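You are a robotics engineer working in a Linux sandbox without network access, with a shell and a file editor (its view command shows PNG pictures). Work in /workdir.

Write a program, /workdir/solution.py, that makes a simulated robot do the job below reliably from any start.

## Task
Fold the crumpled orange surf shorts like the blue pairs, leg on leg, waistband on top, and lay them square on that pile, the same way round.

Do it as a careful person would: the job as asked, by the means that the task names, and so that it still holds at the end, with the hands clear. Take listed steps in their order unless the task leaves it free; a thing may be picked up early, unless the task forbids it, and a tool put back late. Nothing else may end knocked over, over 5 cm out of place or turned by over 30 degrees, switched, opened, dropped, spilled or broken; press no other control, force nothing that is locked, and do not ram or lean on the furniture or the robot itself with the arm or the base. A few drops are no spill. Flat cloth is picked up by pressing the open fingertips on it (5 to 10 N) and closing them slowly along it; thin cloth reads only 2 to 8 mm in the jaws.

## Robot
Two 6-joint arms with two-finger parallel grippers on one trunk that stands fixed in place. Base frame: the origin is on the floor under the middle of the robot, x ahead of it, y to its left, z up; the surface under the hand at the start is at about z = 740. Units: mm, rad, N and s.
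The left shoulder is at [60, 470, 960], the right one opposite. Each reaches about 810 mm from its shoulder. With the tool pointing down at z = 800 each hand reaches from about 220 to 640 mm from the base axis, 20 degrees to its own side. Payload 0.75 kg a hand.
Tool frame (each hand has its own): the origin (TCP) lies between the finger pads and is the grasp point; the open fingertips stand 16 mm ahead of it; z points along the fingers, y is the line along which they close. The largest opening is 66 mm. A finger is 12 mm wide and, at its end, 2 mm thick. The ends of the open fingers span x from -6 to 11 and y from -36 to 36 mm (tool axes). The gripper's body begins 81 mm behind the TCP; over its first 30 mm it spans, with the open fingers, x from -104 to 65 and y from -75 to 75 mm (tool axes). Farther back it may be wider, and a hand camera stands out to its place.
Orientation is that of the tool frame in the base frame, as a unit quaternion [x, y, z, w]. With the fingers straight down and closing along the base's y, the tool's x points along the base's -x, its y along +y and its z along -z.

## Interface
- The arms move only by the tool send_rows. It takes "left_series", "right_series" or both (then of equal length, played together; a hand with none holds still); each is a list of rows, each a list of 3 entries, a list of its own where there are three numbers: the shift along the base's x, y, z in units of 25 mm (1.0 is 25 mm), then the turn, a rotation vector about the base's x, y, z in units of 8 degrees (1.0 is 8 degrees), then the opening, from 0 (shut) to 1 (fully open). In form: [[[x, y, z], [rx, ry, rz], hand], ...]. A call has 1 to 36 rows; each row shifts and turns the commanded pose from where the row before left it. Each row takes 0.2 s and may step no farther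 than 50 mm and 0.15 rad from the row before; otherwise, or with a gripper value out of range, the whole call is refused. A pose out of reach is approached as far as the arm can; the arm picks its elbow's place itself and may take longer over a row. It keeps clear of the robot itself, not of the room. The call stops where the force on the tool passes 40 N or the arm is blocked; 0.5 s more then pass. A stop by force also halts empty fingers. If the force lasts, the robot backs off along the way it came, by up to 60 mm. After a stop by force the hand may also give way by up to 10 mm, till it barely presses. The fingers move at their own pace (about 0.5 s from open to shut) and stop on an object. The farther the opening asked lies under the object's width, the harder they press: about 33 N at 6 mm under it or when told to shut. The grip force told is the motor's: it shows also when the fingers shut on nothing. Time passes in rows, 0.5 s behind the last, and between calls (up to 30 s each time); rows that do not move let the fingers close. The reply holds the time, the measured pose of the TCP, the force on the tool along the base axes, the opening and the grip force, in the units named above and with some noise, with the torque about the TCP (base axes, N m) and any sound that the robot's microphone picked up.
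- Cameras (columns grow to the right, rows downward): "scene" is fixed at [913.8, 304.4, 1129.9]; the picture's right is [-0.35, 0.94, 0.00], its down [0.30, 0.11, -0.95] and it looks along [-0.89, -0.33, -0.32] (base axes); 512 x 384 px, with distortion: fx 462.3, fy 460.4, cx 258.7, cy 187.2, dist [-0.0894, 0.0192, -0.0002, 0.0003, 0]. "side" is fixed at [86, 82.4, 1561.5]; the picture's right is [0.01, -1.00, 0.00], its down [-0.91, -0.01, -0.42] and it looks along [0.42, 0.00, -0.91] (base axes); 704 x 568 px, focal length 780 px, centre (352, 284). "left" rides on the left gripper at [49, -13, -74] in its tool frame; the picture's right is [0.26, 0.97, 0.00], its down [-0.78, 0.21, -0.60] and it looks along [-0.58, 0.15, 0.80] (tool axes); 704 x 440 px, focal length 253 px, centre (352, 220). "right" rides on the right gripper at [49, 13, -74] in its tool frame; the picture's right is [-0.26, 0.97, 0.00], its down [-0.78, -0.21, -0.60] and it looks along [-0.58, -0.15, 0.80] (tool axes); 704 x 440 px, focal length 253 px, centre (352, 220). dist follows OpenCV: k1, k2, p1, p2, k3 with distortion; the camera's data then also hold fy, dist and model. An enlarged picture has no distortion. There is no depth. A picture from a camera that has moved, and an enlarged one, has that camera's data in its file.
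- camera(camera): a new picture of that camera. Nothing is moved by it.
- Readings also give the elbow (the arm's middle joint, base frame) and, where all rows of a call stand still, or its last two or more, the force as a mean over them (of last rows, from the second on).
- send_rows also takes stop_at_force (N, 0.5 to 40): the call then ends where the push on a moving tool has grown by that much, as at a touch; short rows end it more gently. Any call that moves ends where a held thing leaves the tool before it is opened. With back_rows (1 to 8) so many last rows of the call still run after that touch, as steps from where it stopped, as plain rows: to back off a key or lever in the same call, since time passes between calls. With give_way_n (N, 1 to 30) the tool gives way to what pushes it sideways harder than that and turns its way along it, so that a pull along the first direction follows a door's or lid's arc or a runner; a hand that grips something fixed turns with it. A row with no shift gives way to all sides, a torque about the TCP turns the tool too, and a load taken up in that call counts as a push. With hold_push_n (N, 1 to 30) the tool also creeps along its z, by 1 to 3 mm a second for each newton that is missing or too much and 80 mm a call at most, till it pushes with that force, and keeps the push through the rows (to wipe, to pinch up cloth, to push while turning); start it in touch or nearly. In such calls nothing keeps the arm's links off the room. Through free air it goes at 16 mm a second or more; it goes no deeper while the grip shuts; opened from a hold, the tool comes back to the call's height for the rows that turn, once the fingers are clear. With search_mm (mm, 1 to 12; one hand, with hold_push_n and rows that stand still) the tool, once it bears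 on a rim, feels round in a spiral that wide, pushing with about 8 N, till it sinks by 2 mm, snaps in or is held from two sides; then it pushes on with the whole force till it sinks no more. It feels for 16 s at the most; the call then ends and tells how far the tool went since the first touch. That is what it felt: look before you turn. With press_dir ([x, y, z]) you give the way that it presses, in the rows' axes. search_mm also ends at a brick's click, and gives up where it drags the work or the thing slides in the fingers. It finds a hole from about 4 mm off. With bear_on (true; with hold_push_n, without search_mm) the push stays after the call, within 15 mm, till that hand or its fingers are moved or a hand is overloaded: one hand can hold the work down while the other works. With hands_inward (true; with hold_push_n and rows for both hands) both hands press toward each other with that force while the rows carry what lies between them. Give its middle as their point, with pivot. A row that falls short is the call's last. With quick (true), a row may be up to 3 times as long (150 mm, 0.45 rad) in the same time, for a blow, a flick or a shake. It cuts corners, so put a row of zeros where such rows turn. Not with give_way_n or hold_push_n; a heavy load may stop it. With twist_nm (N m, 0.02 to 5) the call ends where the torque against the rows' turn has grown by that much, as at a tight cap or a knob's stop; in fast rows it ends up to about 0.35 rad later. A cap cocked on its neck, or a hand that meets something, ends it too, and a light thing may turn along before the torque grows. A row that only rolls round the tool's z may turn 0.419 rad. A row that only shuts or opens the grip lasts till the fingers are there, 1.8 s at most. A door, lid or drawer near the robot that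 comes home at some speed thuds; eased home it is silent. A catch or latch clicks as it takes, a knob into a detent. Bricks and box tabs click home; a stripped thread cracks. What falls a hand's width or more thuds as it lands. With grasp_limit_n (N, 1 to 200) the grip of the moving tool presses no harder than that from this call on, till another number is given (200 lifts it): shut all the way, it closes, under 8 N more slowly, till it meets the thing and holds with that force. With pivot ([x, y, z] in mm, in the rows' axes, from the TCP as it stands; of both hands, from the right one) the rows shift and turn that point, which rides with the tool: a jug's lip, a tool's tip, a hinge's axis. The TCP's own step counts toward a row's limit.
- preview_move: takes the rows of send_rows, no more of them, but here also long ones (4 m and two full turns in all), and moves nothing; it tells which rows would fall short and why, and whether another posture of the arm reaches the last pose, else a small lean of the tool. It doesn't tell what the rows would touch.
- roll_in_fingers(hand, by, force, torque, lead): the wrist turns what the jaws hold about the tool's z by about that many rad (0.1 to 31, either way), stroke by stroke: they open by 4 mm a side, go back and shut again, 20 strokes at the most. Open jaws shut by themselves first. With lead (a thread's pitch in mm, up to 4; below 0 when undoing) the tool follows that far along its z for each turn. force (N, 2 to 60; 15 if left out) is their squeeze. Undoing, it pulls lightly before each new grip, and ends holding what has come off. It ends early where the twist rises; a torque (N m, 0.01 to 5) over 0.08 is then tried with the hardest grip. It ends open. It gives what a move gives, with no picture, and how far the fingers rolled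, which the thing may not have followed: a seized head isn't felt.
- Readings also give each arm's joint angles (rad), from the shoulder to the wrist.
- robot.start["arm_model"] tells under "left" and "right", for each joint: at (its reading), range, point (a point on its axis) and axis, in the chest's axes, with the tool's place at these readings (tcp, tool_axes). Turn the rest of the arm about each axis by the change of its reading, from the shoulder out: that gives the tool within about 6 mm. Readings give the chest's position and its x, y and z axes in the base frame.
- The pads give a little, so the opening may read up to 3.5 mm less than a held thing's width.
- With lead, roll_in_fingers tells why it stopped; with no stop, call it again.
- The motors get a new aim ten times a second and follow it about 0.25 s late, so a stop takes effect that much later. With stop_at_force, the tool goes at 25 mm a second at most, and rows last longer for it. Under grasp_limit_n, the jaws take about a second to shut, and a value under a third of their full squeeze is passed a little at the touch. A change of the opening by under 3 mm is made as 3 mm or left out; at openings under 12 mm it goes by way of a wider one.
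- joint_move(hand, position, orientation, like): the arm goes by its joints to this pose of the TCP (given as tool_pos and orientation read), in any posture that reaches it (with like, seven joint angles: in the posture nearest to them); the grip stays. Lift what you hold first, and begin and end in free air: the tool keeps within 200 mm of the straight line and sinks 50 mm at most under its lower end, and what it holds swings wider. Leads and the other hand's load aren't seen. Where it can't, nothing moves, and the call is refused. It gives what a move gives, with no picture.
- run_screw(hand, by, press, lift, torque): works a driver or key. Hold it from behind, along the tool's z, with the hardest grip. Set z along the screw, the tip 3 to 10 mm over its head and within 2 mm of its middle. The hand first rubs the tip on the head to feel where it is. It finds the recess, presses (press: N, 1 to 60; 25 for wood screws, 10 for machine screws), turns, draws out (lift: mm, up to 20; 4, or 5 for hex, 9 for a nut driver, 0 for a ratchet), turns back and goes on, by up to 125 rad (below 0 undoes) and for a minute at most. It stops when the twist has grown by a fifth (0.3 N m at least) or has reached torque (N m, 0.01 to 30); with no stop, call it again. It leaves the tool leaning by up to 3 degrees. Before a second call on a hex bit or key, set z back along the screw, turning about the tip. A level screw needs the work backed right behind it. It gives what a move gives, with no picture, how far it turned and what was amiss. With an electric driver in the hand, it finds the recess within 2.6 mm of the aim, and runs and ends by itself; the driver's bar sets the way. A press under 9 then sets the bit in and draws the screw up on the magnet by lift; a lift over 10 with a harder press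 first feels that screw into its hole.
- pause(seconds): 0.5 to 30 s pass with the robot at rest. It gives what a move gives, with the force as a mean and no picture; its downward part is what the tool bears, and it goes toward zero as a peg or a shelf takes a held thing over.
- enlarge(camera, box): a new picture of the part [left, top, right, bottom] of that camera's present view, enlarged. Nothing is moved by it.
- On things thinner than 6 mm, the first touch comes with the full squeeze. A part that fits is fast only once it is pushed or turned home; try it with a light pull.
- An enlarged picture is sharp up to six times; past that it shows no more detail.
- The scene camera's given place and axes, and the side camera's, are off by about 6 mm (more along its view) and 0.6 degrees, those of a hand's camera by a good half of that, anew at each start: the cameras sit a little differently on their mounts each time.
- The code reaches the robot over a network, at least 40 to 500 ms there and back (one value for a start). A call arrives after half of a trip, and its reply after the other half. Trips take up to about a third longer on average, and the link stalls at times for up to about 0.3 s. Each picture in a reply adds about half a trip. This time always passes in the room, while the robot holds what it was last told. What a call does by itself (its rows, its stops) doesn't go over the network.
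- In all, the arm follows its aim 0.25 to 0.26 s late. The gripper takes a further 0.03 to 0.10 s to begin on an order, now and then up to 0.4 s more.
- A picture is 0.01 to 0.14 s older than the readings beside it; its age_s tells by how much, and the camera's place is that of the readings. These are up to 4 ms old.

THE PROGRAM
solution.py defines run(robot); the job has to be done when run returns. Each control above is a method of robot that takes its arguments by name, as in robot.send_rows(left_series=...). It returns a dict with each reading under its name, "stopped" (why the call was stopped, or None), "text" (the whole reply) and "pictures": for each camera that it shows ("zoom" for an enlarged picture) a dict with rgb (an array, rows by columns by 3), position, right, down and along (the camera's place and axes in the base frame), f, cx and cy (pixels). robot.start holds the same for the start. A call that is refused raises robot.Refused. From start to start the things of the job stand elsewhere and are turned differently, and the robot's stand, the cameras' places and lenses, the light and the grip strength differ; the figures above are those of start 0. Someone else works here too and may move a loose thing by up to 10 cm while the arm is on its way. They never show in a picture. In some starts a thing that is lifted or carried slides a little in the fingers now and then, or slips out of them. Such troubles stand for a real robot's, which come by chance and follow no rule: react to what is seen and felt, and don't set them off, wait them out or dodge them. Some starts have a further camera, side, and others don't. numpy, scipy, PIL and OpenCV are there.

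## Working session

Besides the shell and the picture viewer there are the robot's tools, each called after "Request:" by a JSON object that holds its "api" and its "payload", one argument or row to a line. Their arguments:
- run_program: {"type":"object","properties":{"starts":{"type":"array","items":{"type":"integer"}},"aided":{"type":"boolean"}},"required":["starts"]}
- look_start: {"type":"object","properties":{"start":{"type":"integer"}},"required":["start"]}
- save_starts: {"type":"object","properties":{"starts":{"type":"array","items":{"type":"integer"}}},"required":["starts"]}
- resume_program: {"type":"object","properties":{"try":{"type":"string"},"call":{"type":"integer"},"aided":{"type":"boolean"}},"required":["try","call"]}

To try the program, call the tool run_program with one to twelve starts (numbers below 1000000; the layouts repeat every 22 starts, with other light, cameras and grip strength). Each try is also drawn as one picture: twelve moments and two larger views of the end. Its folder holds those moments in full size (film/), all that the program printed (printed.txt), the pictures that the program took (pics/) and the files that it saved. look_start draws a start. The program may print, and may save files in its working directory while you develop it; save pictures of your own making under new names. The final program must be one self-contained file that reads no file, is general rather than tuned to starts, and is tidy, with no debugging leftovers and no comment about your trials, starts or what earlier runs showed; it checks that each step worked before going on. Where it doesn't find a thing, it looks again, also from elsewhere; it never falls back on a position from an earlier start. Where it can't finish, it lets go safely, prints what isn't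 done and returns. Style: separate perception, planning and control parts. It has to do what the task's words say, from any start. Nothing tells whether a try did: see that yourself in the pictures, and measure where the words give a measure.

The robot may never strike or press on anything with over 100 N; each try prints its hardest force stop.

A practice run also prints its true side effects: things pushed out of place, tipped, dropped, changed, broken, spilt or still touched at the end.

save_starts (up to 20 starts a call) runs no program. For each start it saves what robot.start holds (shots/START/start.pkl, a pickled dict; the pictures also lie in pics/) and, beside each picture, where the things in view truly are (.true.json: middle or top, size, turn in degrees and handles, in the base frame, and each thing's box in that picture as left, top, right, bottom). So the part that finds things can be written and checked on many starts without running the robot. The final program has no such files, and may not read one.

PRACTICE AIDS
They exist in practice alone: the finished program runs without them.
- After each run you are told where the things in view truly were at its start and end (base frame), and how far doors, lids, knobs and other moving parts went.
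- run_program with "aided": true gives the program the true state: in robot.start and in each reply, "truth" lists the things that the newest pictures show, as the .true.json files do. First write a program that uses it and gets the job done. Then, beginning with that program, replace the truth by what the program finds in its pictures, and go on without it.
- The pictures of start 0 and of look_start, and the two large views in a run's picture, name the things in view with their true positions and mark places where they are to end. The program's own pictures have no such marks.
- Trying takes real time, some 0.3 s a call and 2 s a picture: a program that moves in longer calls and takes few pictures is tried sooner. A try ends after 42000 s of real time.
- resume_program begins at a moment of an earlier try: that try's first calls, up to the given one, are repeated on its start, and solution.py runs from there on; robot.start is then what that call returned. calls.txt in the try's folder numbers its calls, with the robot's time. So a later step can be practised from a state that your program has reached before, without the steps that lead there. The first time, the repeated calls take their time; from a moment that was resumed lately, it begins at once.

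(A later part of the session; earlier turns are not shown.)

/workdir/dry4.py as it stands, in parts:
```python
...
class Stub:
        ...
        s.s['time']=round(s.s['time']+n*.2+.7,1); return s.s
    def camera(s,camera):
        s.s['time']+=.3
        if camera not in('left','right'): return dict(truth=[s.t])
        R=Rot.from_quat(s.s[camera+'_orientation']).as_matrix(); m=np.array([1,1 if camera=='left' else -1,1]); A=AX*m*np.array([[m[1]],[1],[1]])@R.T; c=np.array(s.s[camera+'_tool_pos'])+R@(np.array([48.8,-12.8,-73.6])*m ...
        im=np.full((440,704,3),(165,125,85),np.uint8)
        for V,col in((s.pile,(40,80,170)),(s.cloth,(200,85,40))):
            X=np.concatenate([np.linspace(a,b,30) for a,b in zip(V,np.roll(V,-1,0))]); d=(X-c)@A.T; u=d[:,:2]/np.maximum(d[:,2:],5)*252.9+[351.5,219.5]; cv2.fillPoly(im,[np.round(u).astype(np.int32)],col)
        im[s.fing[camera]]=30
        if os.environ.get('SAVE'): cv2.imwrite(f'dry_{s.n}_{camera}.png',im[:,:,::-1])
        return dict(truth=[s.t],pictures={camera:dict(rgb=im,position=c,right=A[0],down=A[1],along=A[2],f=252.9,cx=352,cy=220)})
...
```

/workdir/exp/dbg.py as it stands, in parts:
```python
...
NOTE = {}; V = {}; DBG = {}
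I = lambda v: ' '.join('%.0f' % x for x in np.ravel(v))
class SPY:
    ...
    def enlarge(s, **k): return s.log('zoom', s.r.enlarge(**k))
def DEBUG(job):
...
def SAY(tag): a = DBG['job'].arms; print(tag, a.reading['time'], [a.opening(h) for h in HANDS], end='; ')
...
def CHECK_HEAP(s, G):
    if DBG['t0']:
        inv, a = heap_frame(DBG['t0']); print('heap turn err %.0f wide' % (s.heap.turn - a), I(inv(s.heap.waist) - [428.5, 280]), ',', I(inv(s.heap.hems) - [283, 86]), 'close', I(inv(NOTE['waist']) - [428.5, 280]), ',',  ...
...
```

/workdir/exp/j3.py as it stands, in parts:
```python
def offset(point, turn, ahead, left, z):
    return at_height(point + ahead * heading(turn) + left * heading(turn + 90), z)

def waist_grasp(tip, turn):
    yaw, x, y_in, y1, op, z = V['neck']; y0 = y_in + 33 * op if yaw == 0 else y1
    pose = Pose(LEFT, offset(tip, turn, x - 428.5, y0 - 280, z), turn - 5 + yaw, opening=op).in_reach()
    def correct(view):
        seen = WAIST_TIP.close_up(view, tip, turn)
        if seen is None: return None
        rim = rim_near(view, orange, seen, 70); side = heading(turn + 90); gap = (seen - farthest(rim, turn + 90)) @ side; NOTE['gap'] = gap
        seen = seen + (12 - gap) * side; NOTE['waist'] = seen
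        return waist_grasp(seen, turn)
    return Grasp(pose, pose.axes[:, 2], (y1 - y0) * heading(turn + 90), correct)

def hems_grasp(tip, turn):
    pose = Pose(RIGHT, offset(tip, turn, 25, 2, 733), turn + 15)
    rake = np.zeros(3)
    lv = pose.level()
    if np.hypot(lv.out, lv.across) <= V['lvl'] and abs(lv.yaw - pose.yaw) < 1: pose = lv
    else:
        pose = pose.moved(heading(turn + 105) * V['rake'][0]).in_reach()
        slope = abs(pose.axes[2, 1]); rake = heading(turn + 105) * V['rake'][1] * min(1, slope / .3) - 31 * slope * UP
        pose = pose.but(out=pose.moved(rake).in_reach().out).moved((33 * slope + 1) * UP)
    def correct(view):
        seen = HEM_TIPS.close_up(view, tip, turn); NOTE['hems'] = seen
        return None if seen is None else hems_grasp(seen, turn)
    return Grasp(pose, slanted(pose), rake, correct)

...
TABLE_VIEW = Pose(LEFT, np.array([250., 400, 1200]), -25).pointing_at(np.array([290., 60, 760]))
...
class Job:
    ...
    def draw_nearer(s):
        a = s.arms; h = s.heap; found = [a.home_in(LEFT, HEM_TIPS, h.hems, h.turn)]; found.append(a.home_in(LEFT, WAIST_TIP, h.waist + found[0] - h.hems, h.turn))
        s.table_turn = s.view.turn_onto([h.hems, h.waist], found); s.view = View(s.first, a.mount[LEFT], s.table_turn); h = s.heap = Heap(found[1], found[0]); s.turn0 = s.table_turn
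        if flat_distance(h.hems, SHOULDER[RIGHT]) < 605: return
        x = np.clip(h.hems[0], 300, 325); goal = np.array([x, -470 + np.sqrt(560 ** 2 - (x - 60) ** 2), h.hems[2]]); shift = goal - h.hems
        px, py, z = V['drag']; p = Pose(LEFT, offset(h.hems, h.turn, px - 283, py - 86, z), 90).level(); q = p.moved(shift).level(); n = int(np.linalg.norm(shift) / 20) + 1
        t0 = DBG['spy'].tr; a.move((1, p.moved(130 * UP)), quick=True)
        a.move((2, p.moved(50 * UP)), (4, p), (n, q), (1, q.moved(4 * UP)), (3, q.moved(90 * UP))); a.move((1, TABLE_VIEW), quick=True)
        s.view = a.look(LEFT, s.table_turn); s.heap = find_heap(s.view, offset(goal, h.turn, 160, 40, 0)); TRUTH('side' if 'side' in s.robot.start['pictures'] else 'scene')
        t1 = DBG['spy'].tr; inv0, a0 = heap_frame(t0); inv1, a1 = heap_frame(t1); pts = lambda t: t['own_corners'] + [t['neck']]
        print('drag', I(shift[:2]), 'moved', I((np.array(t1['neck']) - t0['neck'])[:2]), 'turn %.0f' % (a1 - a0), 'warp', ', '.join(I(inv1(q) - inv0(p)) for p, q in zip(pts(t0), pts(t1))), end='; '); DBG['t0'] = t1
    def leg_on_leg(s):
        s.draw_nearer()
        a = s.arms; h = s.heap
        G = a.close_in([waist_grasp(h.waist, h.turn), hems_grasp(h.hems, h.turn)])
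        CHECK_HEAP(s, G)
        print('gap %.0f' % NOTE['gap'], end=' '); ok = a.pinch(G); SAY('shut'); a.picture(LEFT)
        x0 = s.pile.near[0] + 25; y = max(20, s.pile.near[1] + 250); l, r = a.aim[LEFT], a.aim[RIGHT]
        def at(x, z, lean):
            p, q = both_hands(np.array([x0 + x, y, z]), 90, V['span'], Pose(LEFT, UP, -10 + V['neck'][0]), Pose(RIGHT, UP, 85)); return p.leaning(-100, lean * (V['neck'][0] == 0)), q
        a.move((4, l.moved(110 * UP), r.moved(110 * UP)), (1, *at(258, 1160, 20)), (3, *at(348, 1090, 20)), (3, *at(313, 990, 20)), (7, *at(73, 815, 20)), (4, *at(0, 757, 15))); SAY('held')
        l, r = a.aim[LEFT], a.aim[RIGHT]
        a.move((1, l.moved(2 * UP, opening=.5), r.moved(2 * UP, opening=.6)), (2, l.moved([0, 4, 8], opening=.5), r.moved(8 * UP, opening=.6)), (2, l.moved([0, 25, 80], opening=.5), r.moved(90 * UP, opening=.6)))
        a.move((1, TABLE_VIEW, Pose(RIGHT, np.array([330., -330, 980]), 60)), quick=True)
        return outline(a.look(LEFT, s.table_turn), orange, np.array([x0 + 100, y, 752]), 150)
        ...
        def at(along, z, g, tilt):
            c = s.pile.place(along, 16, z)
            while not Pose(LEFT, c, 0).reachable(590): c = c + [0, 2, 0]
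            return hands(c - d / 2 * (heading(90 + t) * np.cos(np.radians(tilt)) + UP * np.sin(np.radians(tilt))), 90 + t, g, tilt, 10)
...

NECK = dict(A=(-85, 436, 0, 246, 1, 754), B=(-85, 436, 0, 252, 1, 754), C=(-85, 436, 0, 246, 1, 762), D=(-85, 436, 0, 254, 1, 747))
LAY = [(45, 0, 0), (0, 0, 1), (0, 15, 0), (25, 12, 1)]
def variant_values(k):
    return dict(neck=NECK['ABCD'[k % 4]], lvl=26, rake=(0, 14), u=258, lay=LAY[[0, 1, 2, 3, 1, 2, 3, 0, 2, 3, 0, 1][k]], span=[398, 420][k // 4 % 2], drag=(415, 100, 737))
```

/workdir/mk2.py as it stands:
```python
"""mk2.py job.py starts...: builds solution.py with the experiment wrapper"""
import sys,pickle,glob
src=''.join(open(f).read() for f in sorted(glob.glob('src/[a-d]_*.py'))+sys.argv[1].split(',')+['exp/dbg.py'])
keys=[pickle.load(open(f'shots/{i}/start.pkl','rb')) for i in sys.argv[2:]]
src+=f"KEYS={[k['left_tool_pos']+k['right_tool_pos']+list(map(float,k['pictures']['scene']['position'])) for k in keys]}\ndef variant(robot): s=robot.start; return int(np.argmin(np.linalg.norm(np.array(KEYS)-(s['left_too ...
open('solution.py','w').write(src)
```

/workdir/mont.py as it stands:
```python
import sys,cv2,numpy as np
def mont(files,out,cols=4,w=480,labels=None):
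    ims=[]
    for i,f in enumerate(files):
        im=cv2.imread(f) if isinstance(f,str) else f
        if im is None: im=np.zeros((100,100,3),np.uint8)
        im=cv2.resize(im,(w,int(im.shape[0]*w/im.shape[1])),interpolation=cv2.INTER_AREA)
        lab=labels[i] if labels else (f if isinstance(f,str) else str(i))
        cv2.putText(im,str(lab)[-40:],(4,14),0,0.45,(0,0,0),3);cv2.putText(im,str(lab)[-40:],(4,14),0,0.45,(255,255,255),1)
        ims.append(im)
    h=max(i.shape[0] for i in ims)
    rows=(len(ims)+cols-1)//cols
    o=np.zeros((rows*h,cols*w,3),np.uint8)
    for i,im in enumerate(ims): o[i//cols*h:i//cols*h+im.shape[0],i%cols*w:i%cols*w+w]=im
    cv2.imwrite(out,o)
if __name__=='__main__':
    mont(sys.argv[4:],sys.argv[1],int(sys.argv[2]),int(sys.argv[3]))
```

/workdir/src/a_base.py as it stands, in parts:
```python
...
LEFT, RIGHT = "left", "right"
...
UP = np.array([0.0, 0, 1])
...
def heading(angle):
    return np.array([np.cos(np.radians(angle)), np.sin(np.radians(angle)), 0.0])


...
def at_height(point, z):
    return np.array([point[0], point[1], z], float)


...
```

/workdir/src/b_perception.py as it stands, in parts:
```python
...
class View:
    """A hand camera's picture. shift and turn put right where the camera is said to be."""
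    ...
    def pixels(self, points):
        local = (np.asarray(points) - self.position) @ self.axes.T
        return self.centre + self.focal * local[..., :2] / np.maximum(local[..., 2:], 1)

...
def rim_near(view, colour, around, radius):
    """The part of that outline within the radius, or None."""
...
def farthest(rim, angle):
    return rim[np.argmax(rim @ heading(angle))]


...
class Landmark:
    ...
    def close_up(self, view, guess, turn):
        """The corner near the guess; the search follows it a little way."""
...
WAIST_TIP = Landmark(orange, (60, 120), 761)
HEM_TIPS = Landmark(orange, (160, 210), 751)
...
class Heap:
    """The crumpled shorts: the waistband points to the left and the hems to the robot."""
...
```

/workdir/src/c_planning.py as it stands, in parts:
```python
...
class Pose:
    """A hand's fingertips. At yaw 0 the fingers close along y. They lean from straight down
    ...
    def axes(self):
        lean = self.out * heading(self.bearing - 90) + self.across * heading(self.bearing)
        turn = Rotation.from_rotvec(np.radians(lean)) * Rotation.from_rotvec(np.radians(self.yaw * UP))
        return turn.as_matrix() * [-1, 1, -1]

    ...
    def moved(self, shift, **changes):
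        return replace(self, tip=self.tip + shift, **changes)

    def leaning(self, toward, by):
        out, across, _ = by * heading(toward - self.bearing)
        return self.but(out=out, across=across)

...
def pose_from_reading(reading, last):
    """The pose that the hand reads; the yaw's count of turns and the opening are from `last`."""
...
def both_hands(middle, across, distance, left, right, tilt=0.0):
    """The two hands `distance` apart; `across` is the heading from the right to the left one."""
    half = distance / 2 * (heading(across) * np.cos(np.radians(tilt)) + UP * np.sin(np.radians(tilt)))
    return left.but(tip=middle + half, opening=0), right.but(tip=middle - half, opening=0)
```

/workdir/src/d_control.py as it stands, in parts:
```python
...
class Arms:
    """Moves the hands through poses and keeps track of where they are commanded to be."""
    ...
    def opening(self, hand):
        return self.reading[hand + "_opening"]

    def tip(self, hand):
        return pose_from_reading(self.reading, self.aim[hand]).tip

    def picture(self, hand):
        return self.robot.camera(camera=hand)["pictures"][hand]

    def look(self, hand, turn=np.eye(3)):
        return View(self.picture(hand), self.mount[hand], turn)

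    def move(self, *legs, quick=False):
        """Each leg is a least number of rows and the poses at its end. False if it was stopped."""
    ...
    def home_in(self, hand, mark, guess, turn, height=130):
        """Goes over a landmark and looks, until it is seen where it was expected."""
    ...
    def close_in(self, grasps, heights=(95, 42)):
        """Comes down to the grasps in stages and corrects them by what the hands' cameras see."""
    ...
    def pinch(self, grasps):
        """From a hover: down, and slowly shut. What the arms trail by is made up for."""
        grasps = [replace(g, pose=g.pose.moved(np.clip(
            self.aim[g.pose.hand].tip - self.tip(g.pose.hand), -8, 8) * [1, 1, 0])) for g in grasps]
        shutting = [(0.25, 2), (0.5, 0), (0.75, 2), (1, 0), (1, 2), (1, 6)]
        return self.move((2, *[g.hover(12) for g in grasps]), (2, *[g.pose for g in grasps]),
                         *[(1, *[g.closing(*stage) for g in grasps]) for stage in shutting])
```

Request:
{"api": "run_program", "payload": {
  "starts": [0,3,5,7,11,12,15,16,2,4,13,14],
  "aided": true
}}

```text
start 0: the program ran to its end; ended at 38 s after 36 calls; force stops 0; side effects: none; picture: runs/015_start0/film.png
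truly, at the start (base frame, mm): orange surf shorts middle [443.0, 123.0, 767.0], its own corners (two of the hem, then the upper outer ends) [[492.0, 92.0, 741.0], [467.0, 214.0, 741.0], [479.0, 158.0, 753.0], [531.0, 136.0, 741.0]], the middle of its top edge [446.0, 265.0, 773.0], 24% lying open; folded blue shorts middle [436.0, -410.0, 764.0], turned -89.0 degrees; folded blue shorts middle [428.0, -413.0, 748.0], turned -91.0 degrees
truly, at the end (base frame, mm): orange surf shorts middle [374.0, 38.0, 753.0], its own corners (two of the hem, then the upper outer ends) [[507.0, -197.0, 742.0], [490.0, -13.0, 751.0], [378.0, 126.0, 744.0], [455.0, 239.0, 770.0]], the middle of its top edge [297.0, 228.0, 749.0], 45% lying open; folded blue shorts middle [436.0, -410.0, 764.0], turned -89.0 degrees; folded blue shorts middle [428.0, -413.0, 748.0], turned -91.0 degrees
variant 0; pile err -1 1 , -2 -0 cam 6; heap turn err 0 wide 3 4 , 4 3 close -0 6 , 3 -12 lean 5 -6; gap 6 shut 26.6 [2.1, 5.0]; held 33.9 [1.9, 4.2]; dO 185 dW 137;

start 3: the program ran to its end; ended at 31 s after 32 calls; force stops 0; side effects: none; picture: runs/015_start3/film.png
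truly, at the start (base frame, mm): orange surf shorts middle [474.0, 66.0, 767.0], its own corners (two of the hem, then the upper outer ends) [[513.0, 24.0, 741.0], [522.0, 148.0, 741.0], [519.0, 90.0, 753.0], [562.0, 54.0, 741.0]], the middle of its top edge [516.0, 203.0, 773.0], 24% lying open; folded blue shorts middle [436.0, -360.0, 764.0], turned -89.0 degrees; folded blue shorts middle [428.0, -363.0, 748.0], turned -91.0 degrees
truly, at the end (base frame, mm): orange surf shorts middle [459.0, 70.0, 754.0], its own corners (two of the hem, then the upper outer ends) [[476.0, -171.0, 742.0], [466.0, 68.0, 757.0], [428.0, 254.0, 745.0], [640.0, 156.0, 741.0]], the middle of its top edge [532.0, 240.0, 747.0], 51% lying open; folded blue shorts middle [436.0, -360.0, 764.0], turned -89.0 degrees; folded blue shorts middle [428.0, -363.0, 748.0], turned -91.0 degrees
variant 1; pile err -4 18 , 3 10 cam 2; heap turn err 1 wide 2 4 , 6 3 close -0 5 , -9 -1 lean 6 -13; gap 6 shut 19.8 [2.5, 4.5]; held 27.3 [2.2, 1.7]; dO 240 dW 234;

start 5: the program ran to its end; ended at 62 s after 49 calls; force stops 0; side effects: none; picture: runs/015_start5/film.png
truly, at the start (base frame, mm): orange surf shorts middle [480.0, 6.0, 767.0], its own corners (two of the hem, then the upper outer ends) [[526.0, -30.0, 741.0], [514.0, 94.0, 741.0], [520.0, 37.0, 753.0], [570.0, 9.0, 741.0]], the middle of its top edge [499.0, 147.0, 773.0], 24% lying open; folded blue shorts middle [436.0, -410.0, 764.0], turned -89.0 degrees; folded blue shorts middle [428.0, -413.0, 748.0], turned -91.0 degrees
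truly, at the end (base frame, mm): orange surf shorts middle [424.0, -284.0, 776.0], its own corners (two of the hem, then the upper outer ends) [[429.0, -463.0, 774.0], [555.0, -163.0, 741.0], [585.0, -155.0, 763.0], [557.0, -332.0, 792.0]], the middle of its top edge [490.0, -165.0, 781.0], 35% lying open
variant 2; pile err -4 11 , 1 5 cam 3; heap turn err 0 wide -0 5 , 2 9 close -0 9 , -4 2 lean 0 -0; gap 6 shut 25.5 [1.7, 7.0]; held 32.9 [1.7, 4.3]; dO 28 dW 35; top err 6 CH 313 560 -18; CH 308.0 571.0; shut 45.0 [3.8, 7.8]; !42 t=50.4 left hand out of reach,  row 23 (row 23: the arm can't take that pose from this posture; short by 11; hang 50.4 [3.8, 3.5]; !44 t=54.3 left hand out of reach,  row 12 (row 12: the arm can't take that pose from this posture; short by 15; c [ 332. -247.]; !46 t=58.2 left hand out of reach,  row 4 (row 4: the arm can't take that pose from this posture; short by 25.0; !47 t=59.1 left hand out of reach,  row 1 (row 1: the arm can't take that pose from this posture; short by 33.0; 
seen -28 307 -115 250 | O0 131 211, O1 262 -86, W2 292 -94, W3 261 83, N 197 -86 box -6 236, 61 245, 296 -77, 117 -129 top 820 t 61.2;

start 7: the program ran to its end; ended at 41 s after 38 calls; force stops 0; side effects: none; picture: runs/015_start7/film.png
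truly, at the start (base frame, mm): orange surf shorts middle [488.0, 18.0, 767.0], its own corners (two of the hem, then the upper outer ends) [[536.0, -14.0, 741.0], [515.0, 108.0, 741.0], [525.0, 51.0, 753.0], [576.0, 28.0, 741.0]], the middle of its top edge [496.0, 160.0, 773.0], 24% lying open; folded blue shorts middle [436.0, -410.0, 764.0], turned -89.0 degrees; folded blue shorts middle [428.0, -413.0, 748.0], turned -91.0 degrees
truly, at the end (base frame, mm): orange surf shorts middle [437.0, 1.0, 752.0], its own corners (two of the hem, then the upper outer ends) [[467.0, -111.0, 741.0], [488.0, -6.0, 749.0], [412.0, 155.0, 741.0], [672.0, 85.0, 765.0]], the middle of its top edge [512.0, 141.0, 741.0], 52% lying open; folded blue shorts middle [436.0, -410.0, 764.0], turned -89.0 degrees; folded blue shorts middle [428.0, -413.0, 748.0], turned -91.0 degrees
variant 3; pile err 9 2 , 7 -6 cam 4; heap turn err -1 wide -7 -0 , -6 7 close -1 8 , 1 1 lean 0 -0; gap 7 shut 28.7 [2.9, 6.8]; held 36.2 [2.8, 4.7]; dO 107 dW 269;

start 11: the program ran to its end; ended at 32 s after 34 calls; force stops 0; side effects: none; picture: runs/015_start11/film.png
truly, at the start (base frame, mm): orange surf shorts middle [469.0, 63.0, 767.0], its own corners (two of the hem, then the upper outer ends) [[505.0, 19.0, 741.0], [520.0, 143.0, 741.0], [514.0, 85.0, 753.0], [556.0, 48.0, 741.0]], the middle of its top edge [516.0, 198.0, 773.0], 24% lying open; folded blue shorts middle [436.0, -410.0, 764.0], turned -89.0 degrees; folded blue shorts middle [428.0, -413.0, 748.0], turned -91.0 degrees
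truly, at the end (base frame, mm): orange surf shorts middle [428.0, 8.0, 752.0], its own corners (two of the hem, then the upper outer ends) [[504.0, -244.0, 742.0], [452.0, 22.0, 754.0], [392.0, 184.0, 744.0], [652.0, 143.0, 759.0]], the middle of its top edge [489.0, 138.0, 741.0], 55% lying open; folded blue shorts middle [436.0, -410.0, 764.0], turned -89.0 degrees; folded blue shorts middle [428.0, -413.0, 748.0], turned -91.0 degrees
variant 4; pile err 1 7 , 2 2 cam 2; heap turn err 1 wide 4 -3 , 4 -8 close 1 1 , -1 -6 lean 5 -11; gap 6 shut 21.2 [6.5, 6.8]; held 28.6 [5.3, 2.3]; dO 271 dW 263;

start 12: the program ran to its end; ended at 38 s after 32 calls; force stops 0; side effects: none; picture: runs/015_start12/film.png
truly, at the start (base frame, mm): orange surf shorts middle [491.0, 3.0, 767.0], its own corners (two of the hem, then the upper outer ends) [[534.0, -34.0, 741.0], [529.0, 90.0, 741.0], [532.0, 32.0, 753.0], [580.0, 2.0, 741.0]], the middle of its top edge [517.0, 144.0, 773.0], 24% lying open; folded blue shorts middle [436.0, -410.0, 764.0], turned -89.0 degrees; folded blue shorts middle [428.0, -413.0, 748.0], turned -91.0 degrees
truly, at the end (base frame, mm): orange surf shorts middle [437.0, -18.0, 750.0], its own corners (two of the hem, then the upper outer ends) [[448.0, -141.0, 741.0], [490.0, -24.0, 741.0], [386.0, 212.0, 745.0], [670.0, 86.0, 760.0]], the middle of its top edge [518.0, 170.0, 773.0], 54% lying open; folded blue shorts middle [436.0, -410.0, 764.0], turned -89.0 degrees; folded blue shorts middle [428.0, -413.0, 748.0], turned -91.0 degrees
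variant 5; pile err 13 11 , 13 -7 cam 2; heap turn err -1 wide 1 -11 , -4 -11 close -1 -4 , 1 5 lean 0 -0; gap 6 shut 25.9 [4.1, 6.4]; held 33.7 [3.9, 6.0]; dO 124 dW 311;

start 15: the program ran to its end; ended at 53 s after 46 calls; force stops 0; side effects: none; picture: runs/015_start15/film.png
truly, at the start (base frame, mm): orange surf shorts middle [465.0, 72.0, 767.0], its own corners (two of the hem, then the upper outer ends) [[511.0, 37.0, 741.0], [497.0, 160.0, 741.0], [504.0, 103.0, 753.0], [554.0, 77.0, 741.0]], the middle of its top edge [481.0, 213.0, 773.0], 24% lying open; folded blue shorts middle [436.0, -410.0, 764.0], turned -89.0 degrees; folded blue shorts middle [428.0, -413.0, 748.0], turned -91.0 degrees
truly, at the end (base frame, mm): orange surf shorts middle [413.0, -326.0, 782.0], its own corners (two of the hem, then the upper outer ends) [[392.0, -452.0, 778.0], [498.0, -453.0, 782.0], [568.0, -350.0, 776.0], [575.0, -346.0, 809.0]], the middle of its top edge [539.0, -183.0, 746.0], 27% lying open
variant 6; pile err 6 4 , 7 -2 cam 2; heap turn err -1 wide -6 2 , -4 10 close -0 9 , 3 1 lean 1 -2; gap 7 shut 20.4 [7.6, 6.4]; held 27.6 [2.8, 5.4]; dO 37 dW 16; top err 2 CH 289 539 -19; CH 295.0 547.0; shut 38.2 [11.4, 6.2]; hang 43.8 [5.2, 5.2]; c [ 342. -242.]; !43 t=49.8 left hand out of reach,  row 4 (row 4: the arm can't take that pose from this posture; short by 27.0; 
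seen -9 306 -54 221 | O0 94 200, O1 200 203, W2 272 101, W3 279 97, N 246 -67 box 8 -31, -9 212, 202 211, 246 -67 top 820 t 53.1;

start 16: the program ran to its end; ended at 34 s after 35 calls; force stops 0; side effects: none; picture: runs/015_start16/film.png
truly, at the start (base frame, mm): orange surf shorts middle [455.0, 94.0, 767.0], its own corners (two of the hem, then the upper outer ends) [[507.0, 70.0, 741.0], [468.0, 187.0, 741.0], [487.0, 133.0, 753.0], [541.0, 117.0, 741.0]], the middle of its top edge [441.0, 236.0, 773.0], 24% lying open; folded blue shorts middle [436.0, -410.0, 764.0], turned -89.0 degrees; folded blue shorts middle [428.0, -413.0, 748.0], turned -91.0 degrees
truly, at the end (base frame, mm): orange surf shorts middle [536.0, -166.0, 761.0], its own corners (two of the hem, then the upper outer ends) [[473.0, -248.0, 764.0], [468.0, -223.0, 741.0], [688.0, -116.0, 744.0], [597.0, -248.0, 752.0]], the middle of its top edge [753.0, -218.0, 773.0], 24% lying open; folded blue shorts middle [436.0, -410.0, 764.0], turned -89.0 degrees; folded blue shorts middle [428.0, -413.0, 748.0], turned -91.0 degrees
variant 7; pile err 6 1 , 5 -4 cam 3; heap turn err -1 wide 1 -6 , -5 -6 close -0 0 , 2 -2 lean 0 -0; gap 6 shut 21.9 [5.6, 6.2]; !30 t=26.5 stopped in row 17 (left  the held thing left the tool; the commanded pose is now the measured one; held 30.5 [0.0, 5.7]; dO 34 dW 160;

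start 2: the program ran to its end; ended at 59 s after 42 calls; force stops 0; side effects: none; picture: runs/015_start2/film.png
truly, at the start (base frame, mm): orange surf shorts middle [464.0, 117.0, 767.0], its own corners (two of the hem, then the upper outer ends) [[495.0, 68.0, 741.0], [526.0, 189.0, 741.0], [512.0, 132.0, 753.0], [549.0, 90.0, 741.0]], the middle of its top edge [529.0, 244.0, 773.0], 24% lying open; folded blue shorts middle [436.0, -410.0, 764.0], turned -89.0 degrees; folded blue shorts middle [428.0, -413.0, 748.0], turned -91.0 degrees; shallow washing basket middle [770.0, 550.0, 775.0], turned -90.0 degrees
truly, at the end (base frame, mm): orange surf shorts middle [539.0, -97.0, 760.0], its own corners (two of the hem, then the upper outer ends) [[528.0, -241.0, 750.0], [508.0, -201.0, 759.0], [602.0, 96.0, 756.0], [644.0, -1.0, 742.0]], the middle of its top edge [704.0, 46.0, 795.0], 32% lying open; folded blue shorts middle [427.0, -405.0, 764.0], turned -79.0 degrees; folded blue shorts middle [428.0, -412.0, 748.0], turned -91.0 degrees
variant 8; pile err 12 3 , 9 -6 cam 4; drag 0 -124 moved 1 -101 turn 5 warp -5 1, -1 -3, 1 1, 1 8, 5 -8; heap turn err -1 wide 9 -1 , 10 10 close 5 -2 , 2 4 lean 0 -0; gap 6 shut 44.5 [8.1, 6.1]; !37 t=51.0 stopped in row 25 (left  the held thing left the tool; the commanded pose is now the measured one; held 54.1 [0.0, 4.8]; dO 46 dW 106;

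start 4: the program ran to its end; ended at 50 s after 41 calls; force stops 0; side effects: none; picture: runs/015_start4/film.png
truly, at the start (base frame, mm): orange surf shorts middle [513.0, 61.0, 767.0], its own corners (two of the hem, then the upper outer ends) [[543.0, 11.0, 741.0], [577.0, 131.0, 741.0], [562.0, 75.0, 753.0], [597.0, 32.0, 741.0]], the middle of its top edge [582.0, 186.0, 773.0], 24% lying open; folded blue shorts middle [436.0, -410.0, 764.0], turned -89.0 degrees; folded blue shorts middle [428.0, -413.0, 748.0], turned -91.0 degrees
truly, at the end (base frame, mm): orange surf shorts middle [433.0, 11.0, 751.0], its own corners (two of the hem, then the upper outer ends) [[452.0, -183.0, 741.0], [464.0, 16.0, 741.0], [400.0, 201.0, 742.0], [663.0, 129.0, 761.0]], the middle of its top edge [497.0, 205.0, 752.0], 57% lying open; folded blue shorts middle [436.0, -410.0, 764.0], turned -89.0 degrees; folded blue shorts middle [428.0, -413.0, 748.0], turned -91.0 degrees
variant 9; pile err -6 2 , -1 5 cam 5; drag -23 -73 moved -11 -55 turn 6 warp -4 8, -0 -2, -1 -2, 3 2, 2 -6; heap turn err -5 wide 5 -17 , -9 -1 close 5 -2 , -6 2 lean 0 -0; gap 6 shut 37.5 [6.0, 2.8]; held 45.5 [5.8, 2.5]; dO 199 dW 273;

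start 13: the program crashed; ended at 20 s after 25 calls; force stops 0; side effects: none; picture: runs/015_start13/film.png
truly, at the start (base frame, mm): orange surf shorts middle [498.0, 135.0, 767.0], its own corners (two of the hem, then the upper outer ends) [[531.0, 88.0, 741.0], [556.0, 210.0, 741.0], [545.0, 153.0, 753.0], [584.0, 112.0, 741.0]], the middle of its top edge [557.0, 265.0, 774.0], 24% lying open; folded blue shorts middle [486.0, -360.0, 764.0], turned -89.0 degrees; folded blue shorts middle [478.0, -363.0, 748.0], turned -91.0 degrees
truly, at the end (base frame, mm): orange surf shorts middle [498.0, 135.0, 767.0], its own corners (two of the hem, then the upper outer ends) [[531.0, 88.0, 741.0], [556.0, 210.0, 741.0], [545.0, 153.0, 753.0], [584.0, 112.0, 741.0]], the middle of its top edge [557.0, 265.0, 774.0], 24% lying open; shallow washing basket middle [820.0, 600.0, 775.0], turned -90.0 degrees
variant 10; pile err 8 9 , 2 -1 cam 2; Traceback (most recent call last):
  File "<frozen runpy>", line 203, in _run_module_as_main
  File "<frozen runpy>", line 88, in _run_code
  File "solution.py", line 610, in run
    job = Job(SPY(robot)); DEBUG(job); job.survey(); rim = job.leg_on_leg()
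                                                           ~~~~~~~~~~~~~~^^
  File "solution.py", line 575, in leg_on_leg
    s.draw_nearer()
    ~~~~~~~~~~~~~^^
  File "solution.py", line 565, in draw_nearer
    s.table_turn = s.view.turn_onto([h.hems, h.waist], found); s.view = View(s.first, a.mount[LEFT], s.table_turn); h = s.heap = Heap(found[1], found[0]); s.turn0 = s.table_turn
                   ~~~~~~~~~~~~~~~~^^^^^^^^^^^^^^^^^^^^^^^^^^
  File "solution.py", line 83, in turn_onto
    rays = [np.asarray(points) - self.position for points in (true, seen)]
            ~~~~~~~~~~^^^^^^^^
ValueError: setting an array element with a sequence. The requested array has an inhomogeneous shape after 1 dimensions. The detected shape was (2,) + inhomogeneous part.

start 14: the program ran to its end; ended at 46 s after 39 calls; force stops 0; side effects: none; picture: runs/015_start14/film.png
truly, at the start (base frame, mm): orange surf shorts middle [448.0, 134.0, 767.0], its own corners (two of the hem, then the upper outer ends) [[486.0, 90.0, 741.0], [499.0, 214.0, 741.0], [494.0, 156.0, 753.0], [536.0, 120.0, 741.0]], the middle of its top edge [495.0, 269.0, 773.0], 24% lying open; shallow washing basket middle [770.0, 550.0, 775.0], turned -90.0 degrees
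truly, at the end (base frame, mm): orange surf shorts middle [446.0, -9.0, 751.0], its own corners (two of the hem, then the upper outer ends) [[452.0, -110.0, 741.0], [482.0, -22.0, 741.0], [430.0, 193.0, 742.0], [691.0, 73.0, 764.0]], the middle of its top edge [534.0, 169.0, 747.0], 53% lying open; folded blue shorts middle [436.0, -410.0, 764.0], turned -89.0 degrees; folded blue shorts middle [428.0, -413.0, 748.0], turned -91.0 degrees
variant 11; pile err 9 7 , 10 -5 cam 2; drag 12 -119 moved 16 -96 turn 6 warp -5 5, -2 -3, 0 -0, 2 7, 5 -9; heap turn err -3 wide 4 -1 , -2 13 close 2 0 , -7 6 lean 0 -0; gap 6 shut 34.0 [4.2, 4.8]; held 41.7 [4.2, 4.5]; dO 93 dW 287;
```

```bash
cd /workdir; cat > exp/v1.py <<'E'

def variant_values(k): return {}
class Job:
    def __init__(s, robot): s.arms = Arms(robot); s.robot = robot
def run(robot):
    job = Job(SPY(robot)); DEBUG(job); a = job.arms; N = np.array(DBG['spy'].tr['neck'], float)
    a.move((1, Pose(RIGHT, np.array([330., -300, 1000]), 0)), quick=True)
    for toward, lean, dist, z in ((-90, 62, 22, 772), (-115, 62, 22, 772), (-140, 60, 40, 775), (-65, 62, 30, 775)):
        p = Pose(LEFT, at_height(N - dist * heading(toward), z), toward).leaning(toward, lean)
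        a.move((1, p.moved(120 * UP - 40 * heading(toward))), quick=True); a.move((4, p.moved(-40 * heading(toward))), (2, p), (1, p))
        pic = a.picture(LEFT); u, v = View(pic).pixels(N - [0, 15, 3]); print(np.array(pic['position']), u, v)
        u, v = np.clip(u, 112, 592), np.clip(v, 70, 370)
        job.robot.enlarge(camera=LEFT, box=[int(u - 112), int(v - 70), int(u + 112), int(v + 70)])
        a.move((2, p.moved(-40 * heading(toward))), (3, p.moved(120 * UP - 40 * heading(toward))))
E
python mk2.py exp/v1.py 0; sed -i 's/^    def camera(s,camera):/    def enlarge(s,**k): return {}\n    def camera(s,camera):/' dry4.py; python dry4.py 0
```

```text
== start 0
variant 0; [433. 389. 771.] 343.89838901708885 180.91433133181513
[487. 383. 771.] 355.45155698000843 183.62522984710694
[547. 366. 778.] 360.98899175173165 182.9255359118236

  PLAN 12 left reach 305 q4 [ -97. -102. -106. -109. -109. -109. -109.] q5 55.0 59.0 q6 -174.0 -154.0
[379. 379. 774.] 333.13464172846165 172.95331487107944

  PLAN 13 left reach 291 q4 [-109. -109. -104.  -99.  -93.] q5 54.0 59.0 q6 -174.0 -146.0
cpu 0.1
```

Request:
{"api": "run_program", "payload": {
  "starts": [0],
  "aided": true
}}

```text
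start 0: the program ran to its end; ended at 25 s after 21 calls; force stops 0; side effects: none; picture: runs/016_start0/film.png
truly, at the start (base frame, mm): orange surf shorts middle [443.0, 123.0, 767.0], its own corners (two of the hem, then the upper outer ends) [[492.0, 92.0, 741.0], [467.0, 214.0, 741.0], [479.0, 158.0, 753.0], [531.0, 136.0, 741.0]], the middle of its top edge [446.0, 265.0, 773.0], 24% lying open; folded blue shorts middle [436.0, -410.0, 764.0], turned -89.0 degrees; folded blue shorts middle [428.0, -413.0, 748.0], turned -91.0 degrees
truly, at the end (base frame, mm): orange surf shorts middle [443.0, 123.0, 767.0], its own corners (two of the hem, then the upper outer ends) [[492.0, 92.0, 741.0], [467.0, 214.0, 741.0], [479.0, 158.0, 753.0], [531.0, 136.0, 741.0]], the middle of its top edge [446.0, 265.0, 773.0], 24% lying open; folded blue shorts middle [436.0, -410.0, 764.0], turned -89.0 degrees; folded blue shorts middle [428.0, -413.0, 748.0], turned -91.0 degrees; shallow washing basket middle [770.0, 550.0, 775.0], turned -90.0 degrees
variant 0; [430. 391. 774.] 353.51381458038156 175.816982253229
[483. 384. 772.] 367.9147240443655 181.85743894848733
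[540. 366. 769.] 370.27261710846176 191.02233989854437
[376. 381. 776.] 338.79473685437324 169.1820418696052
```

```bash
cd /workdir; python - <<'E'
from tools import *
F=sorted(glob.glob('runs/016_start0/pics/*zoom.png'))
g=lambda im:np.clip(255*(im/255.)**.55,0,255).astype(np.uint8)
mont([g(cv2.imread(f)[::-1,::-1]) for f in F],'tmp/m1.png',2,880,F)
E
```

```text
(no output)
```

View /workdir/tmp/m1.png

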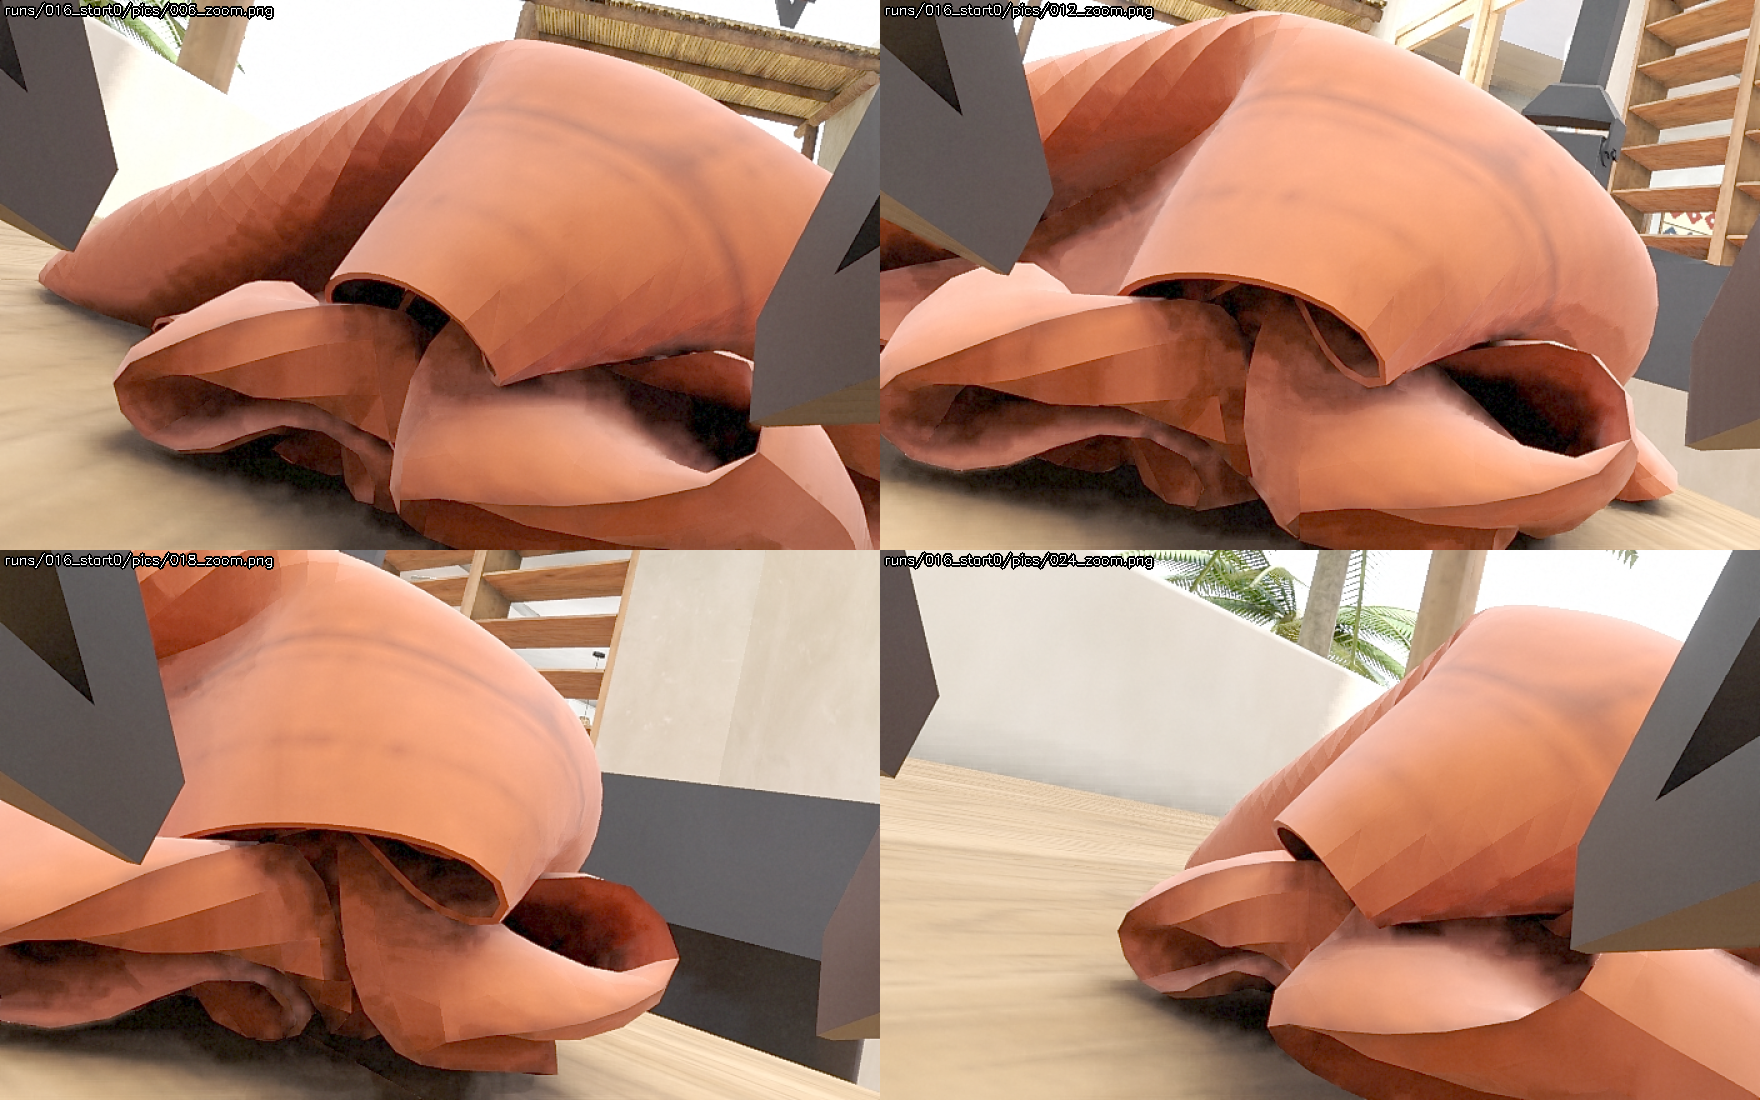

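```bash
cd /workdir; python - <<'E'
s=open('exp/j3.py').read()
a=s.index("def waist_grasp"); b=s.index("def hems_grasp")
s=s[:a]+'''def spatula(point, turn, lean, opening):
    """The left hand with its lower fingertip at the point."""
    up = np.cos(np.radians(lean)) * heading(turn - 90) + np.sin(np.radians(lean)) * UP
    return Pose(LEFT, point + 33 * opening * up, turn, opening=opening).leaning(turn - 90, lean)

def waist_tip(view, guess, turn):
    seen = WAIST_TIP.close_up(view, guess, turn); rim = rim_near(view, orange, seen, 70); side = heading(turn + 90)
    return seen + (12 - (seen - farthest(rim, turn + 90)) @ side) * side

'''+s[b:]
a=s.index("        G = a.close_in([waist_grasp"); b=s.index("        x0 = s.pile.near[0] + 25")
s=s[:a]+'''        w = a.home_in(LEFT, WAIST_TIP, h.waist, h.turn); a.move((2, Pose(LEFT, at_height(w, 825), h.turn - 5))); w = NOTE['waist'] = waist_tip(a.look(LEFT), w, h.turn)
        G = a.close_in([hems_grasp(h.hems, h.turn)]); h = Heap(w, NOTE['hems']); CHECK_HEAP(s, [0] + G)
        dx, dz, lean = V['neck']; at = lambda depth, z, op=1: spatula(offset(w, h.turn, 17.5 + dx, -19 - depth, z), h.turn, lean, op)
        a.move((1, at(-50, 830)), quick=True); a.move((3, at(-45, 756)), (4, at(-45, 728)), (1, at(-45, 728)))
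        low = lambda: a.tip(LEFT)[2] - 33 * abs(pose_from_reading(a.reading, a.aim[LEFT]).axes[2, 1])
        z0 = low(); z = z0 + dz; a.move((2, at(-45, z + 12)), (2, at(-12, z))); err = np.clip(a.aim[LEFT].tip - a.tip(LEFT), -8, 8); print('touch %.0f trail' % z0, I(err), end=' '); a.picture(LEFT)
        for depth in (20, 30, 40):
            a.move((3, at(depth, z).moved(err))); got = a.tip(LEFT) - at(depth, z).tip; a.picture(LEFT)
            a.move((2, at(depth, z + 6, .4).moved(err)), (2, at(depth, z + 12, 0).moved(err)), (1, at(depth, z + 13, 0).moved(err))); print('| d', depth, '(' + I(got) + ')', a.opening(LEFT), end=' '); a.picture(LEFT)
            if a.opening(LEFT) > 3 or depth == 40: break
            a.move((2, at(depth, z + 8).moved(err)))
        ok = a.pinch(G); SAY('shut')
'''+s[b:]
a=s.index("        def at(x, z, lean):"); b=s.index("        a.move((1, TABLE_VIEW, Pose(RIGHT, np.array([330., -330")
s=s[:a]+'''        def at(x, z, yaw, lean):
            p, q = both_hands(np.array([x0 + x, y, z]), 90, V['span'], Pose(LEFT, UP, yaw), Pose(RIGHT, UP, 85)); return p.leaning(-90, lean), q
        a.move((4, l.moved(90 * UP), r.moved(110 * UP)), (1, *at(250, 1150, -90, 45)), (3, *at(340, 1090, -90, 45)), (3, *at(313, 990, -90, 45)), (7, *at(73, 815, -70, 45)), (4, *at(0, 760, -45, 45))); SAY('held')
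        l, r = a.aim[LEFT], a.aim[RIGHT]
        a.move((1, l.moved(4 * UP, opening=.35), r.moved(2 * UP, opening=.6)), (2, l.moved([0, 25, 15], opening=.35), r.moved(8 * UP, opening=.6)), (2, l.moved([0, 60, 80], opening=.35), r.moved(90 * UP, opening=.6)))
'''+s[b:]
s=s.replace("a.home_in(LEFT, HEM_TIPS, h.hems, h.turn)]","a.home_in(LEFT, HEM_TIPS, h.hems, h.turn)]; print('' if found[0] is not None else 'NO HEMS', end='')")
s=s[:s.index("NECK = dict")]+'''LAY = [(45, 0, 0), (0, 0, 1), (0, 15, 0), (25, 12, 1)]
def variant_values(k):
    return dict(neck=([0, 10][k % 2], [18, 23, 28][k // 2 % 3], 60), lvl=26, rake=(0, 14), u=258, lay=LAY[[0, 1, 2, 3, 1, 2, 3, 0, 2, 3, 0, 1][k]], span=[398, 410][k // 6], drag=(415, 100, 737))
'''
open('exp/j4.py','w').write(s)
from tools import *
mont(sorted(glob.glob('runs/015_start13/pics/*left.png'))[1:9],'tmp/m1.png',4,480)
E
python mk2.py exp/j4.py 0 3 5 7 11 12 15 16 6 10 18 8; timeout 300 python dry4.py 0 7 12 16 2>&1 | tail -30
```

```text
== start 0
variant 0; pile err -0 4 , -0 -0 cam 2; heap turn err -0 wide 8 -3 , 5 -3 close 8 -0 , -4 -1 lean 7 -9; touch 728 trail 0 0 0 | d 20 (0 -0 0) 5 shut 32.6 [5, 5]; held 39.9 [5, 5]; dO 0 dW 0; top err 2 CH 294 561 29; CH 291.0 553.0; shut 51.6 [5, 5]; hang 57.3 [5, 5]; c [ 336. -246.]; 
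seen -18 268 -21 298 | O0 -290 -259, O1 -290 -259, W2 -290 -259, W3 -290 -259, N 33 -539 box 4 -334, 282 -227, 315 -326, 138 -524 top 825 t 65.39999999999999; cpu 0.9

== start 7
variant 3; pile err 1 5 , 1 1 cam 2; heap turn err -1 wide 6 3 , 2 4 close 6 5 , -3 1 lean 0 -0; touch 728 trail -0 0 -0 | d 20 (0 0 0) 5 shut 32.4 [5, 5]; held 39.7 [5, 5]; dO 0 dW 0; top err 6 CH 293 559 34; CH 287.0 556.0; shut 51.4 [5, 5]; hang 57.1 [5, 5]; c [ 337. -245.]; 
seen -18 270 -20 299 | O0 -290 -259, O1 -290 -259, W2 -290 -259, W3 -290 -259, N 34 -539 box 46 -224, 320 -117, 358 -216, 174 -418 top 825 t 65.39999999999999; cpu 0.9

== start 12
variant 5; pile err 0 0 , 0 -4 cam 2; heap turn err -1 wide 4 1 , -1 2 close 4 4 , -2 -4 lean 0 -0; touch 728 trail 0 0 0 | d 20 (0 0 0) 5 shut 32.4 [5, 5]; held 39.5 [5, 5]; dO 0 dW 0; top err 4 CH 290 556 31; CH 288.0 558.0; shut 51.2 [5, 5]; hang 56.9 [5, 5]; c [ 337. -246.]; 
seen -17 268 -20 297 | O0 -290 -259, O1 -290 -259, W2 -290 -259, W3 -290 -259, N 33 -539 box 45 -238, 302 -90, 352 -182, 208 -404 top 825 t 64.6; cpu 0.9

== start 16
variant 7; pile err -0 3 , -1 -1 cam 2; heap turn err -1 wide 5 0 , 1 1 close 5 3 , -3 -1 lean 0 -0; touch 728 trail 0 0 -0 | d 20 (0 0 0) 5 shut 32.4 [5, 5]; held 39.7 [5, 5]; dO 0 dW 0; top err 5 CH 290 557 38; CH 288.0 554.0; shut 51.4 [5, 5]; hang 57.1 [5, 5]; c [ 336. -244.]; 
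seen -18 268 -20 300 | O0 -290 -259, O1 -290 -259, W2 -290 -259, W3 -290 -259, N 33 -545 box 24 -278, 311 -215, 332 -317, 119 -489 top 825 t 65.2; cpu 0.9
```

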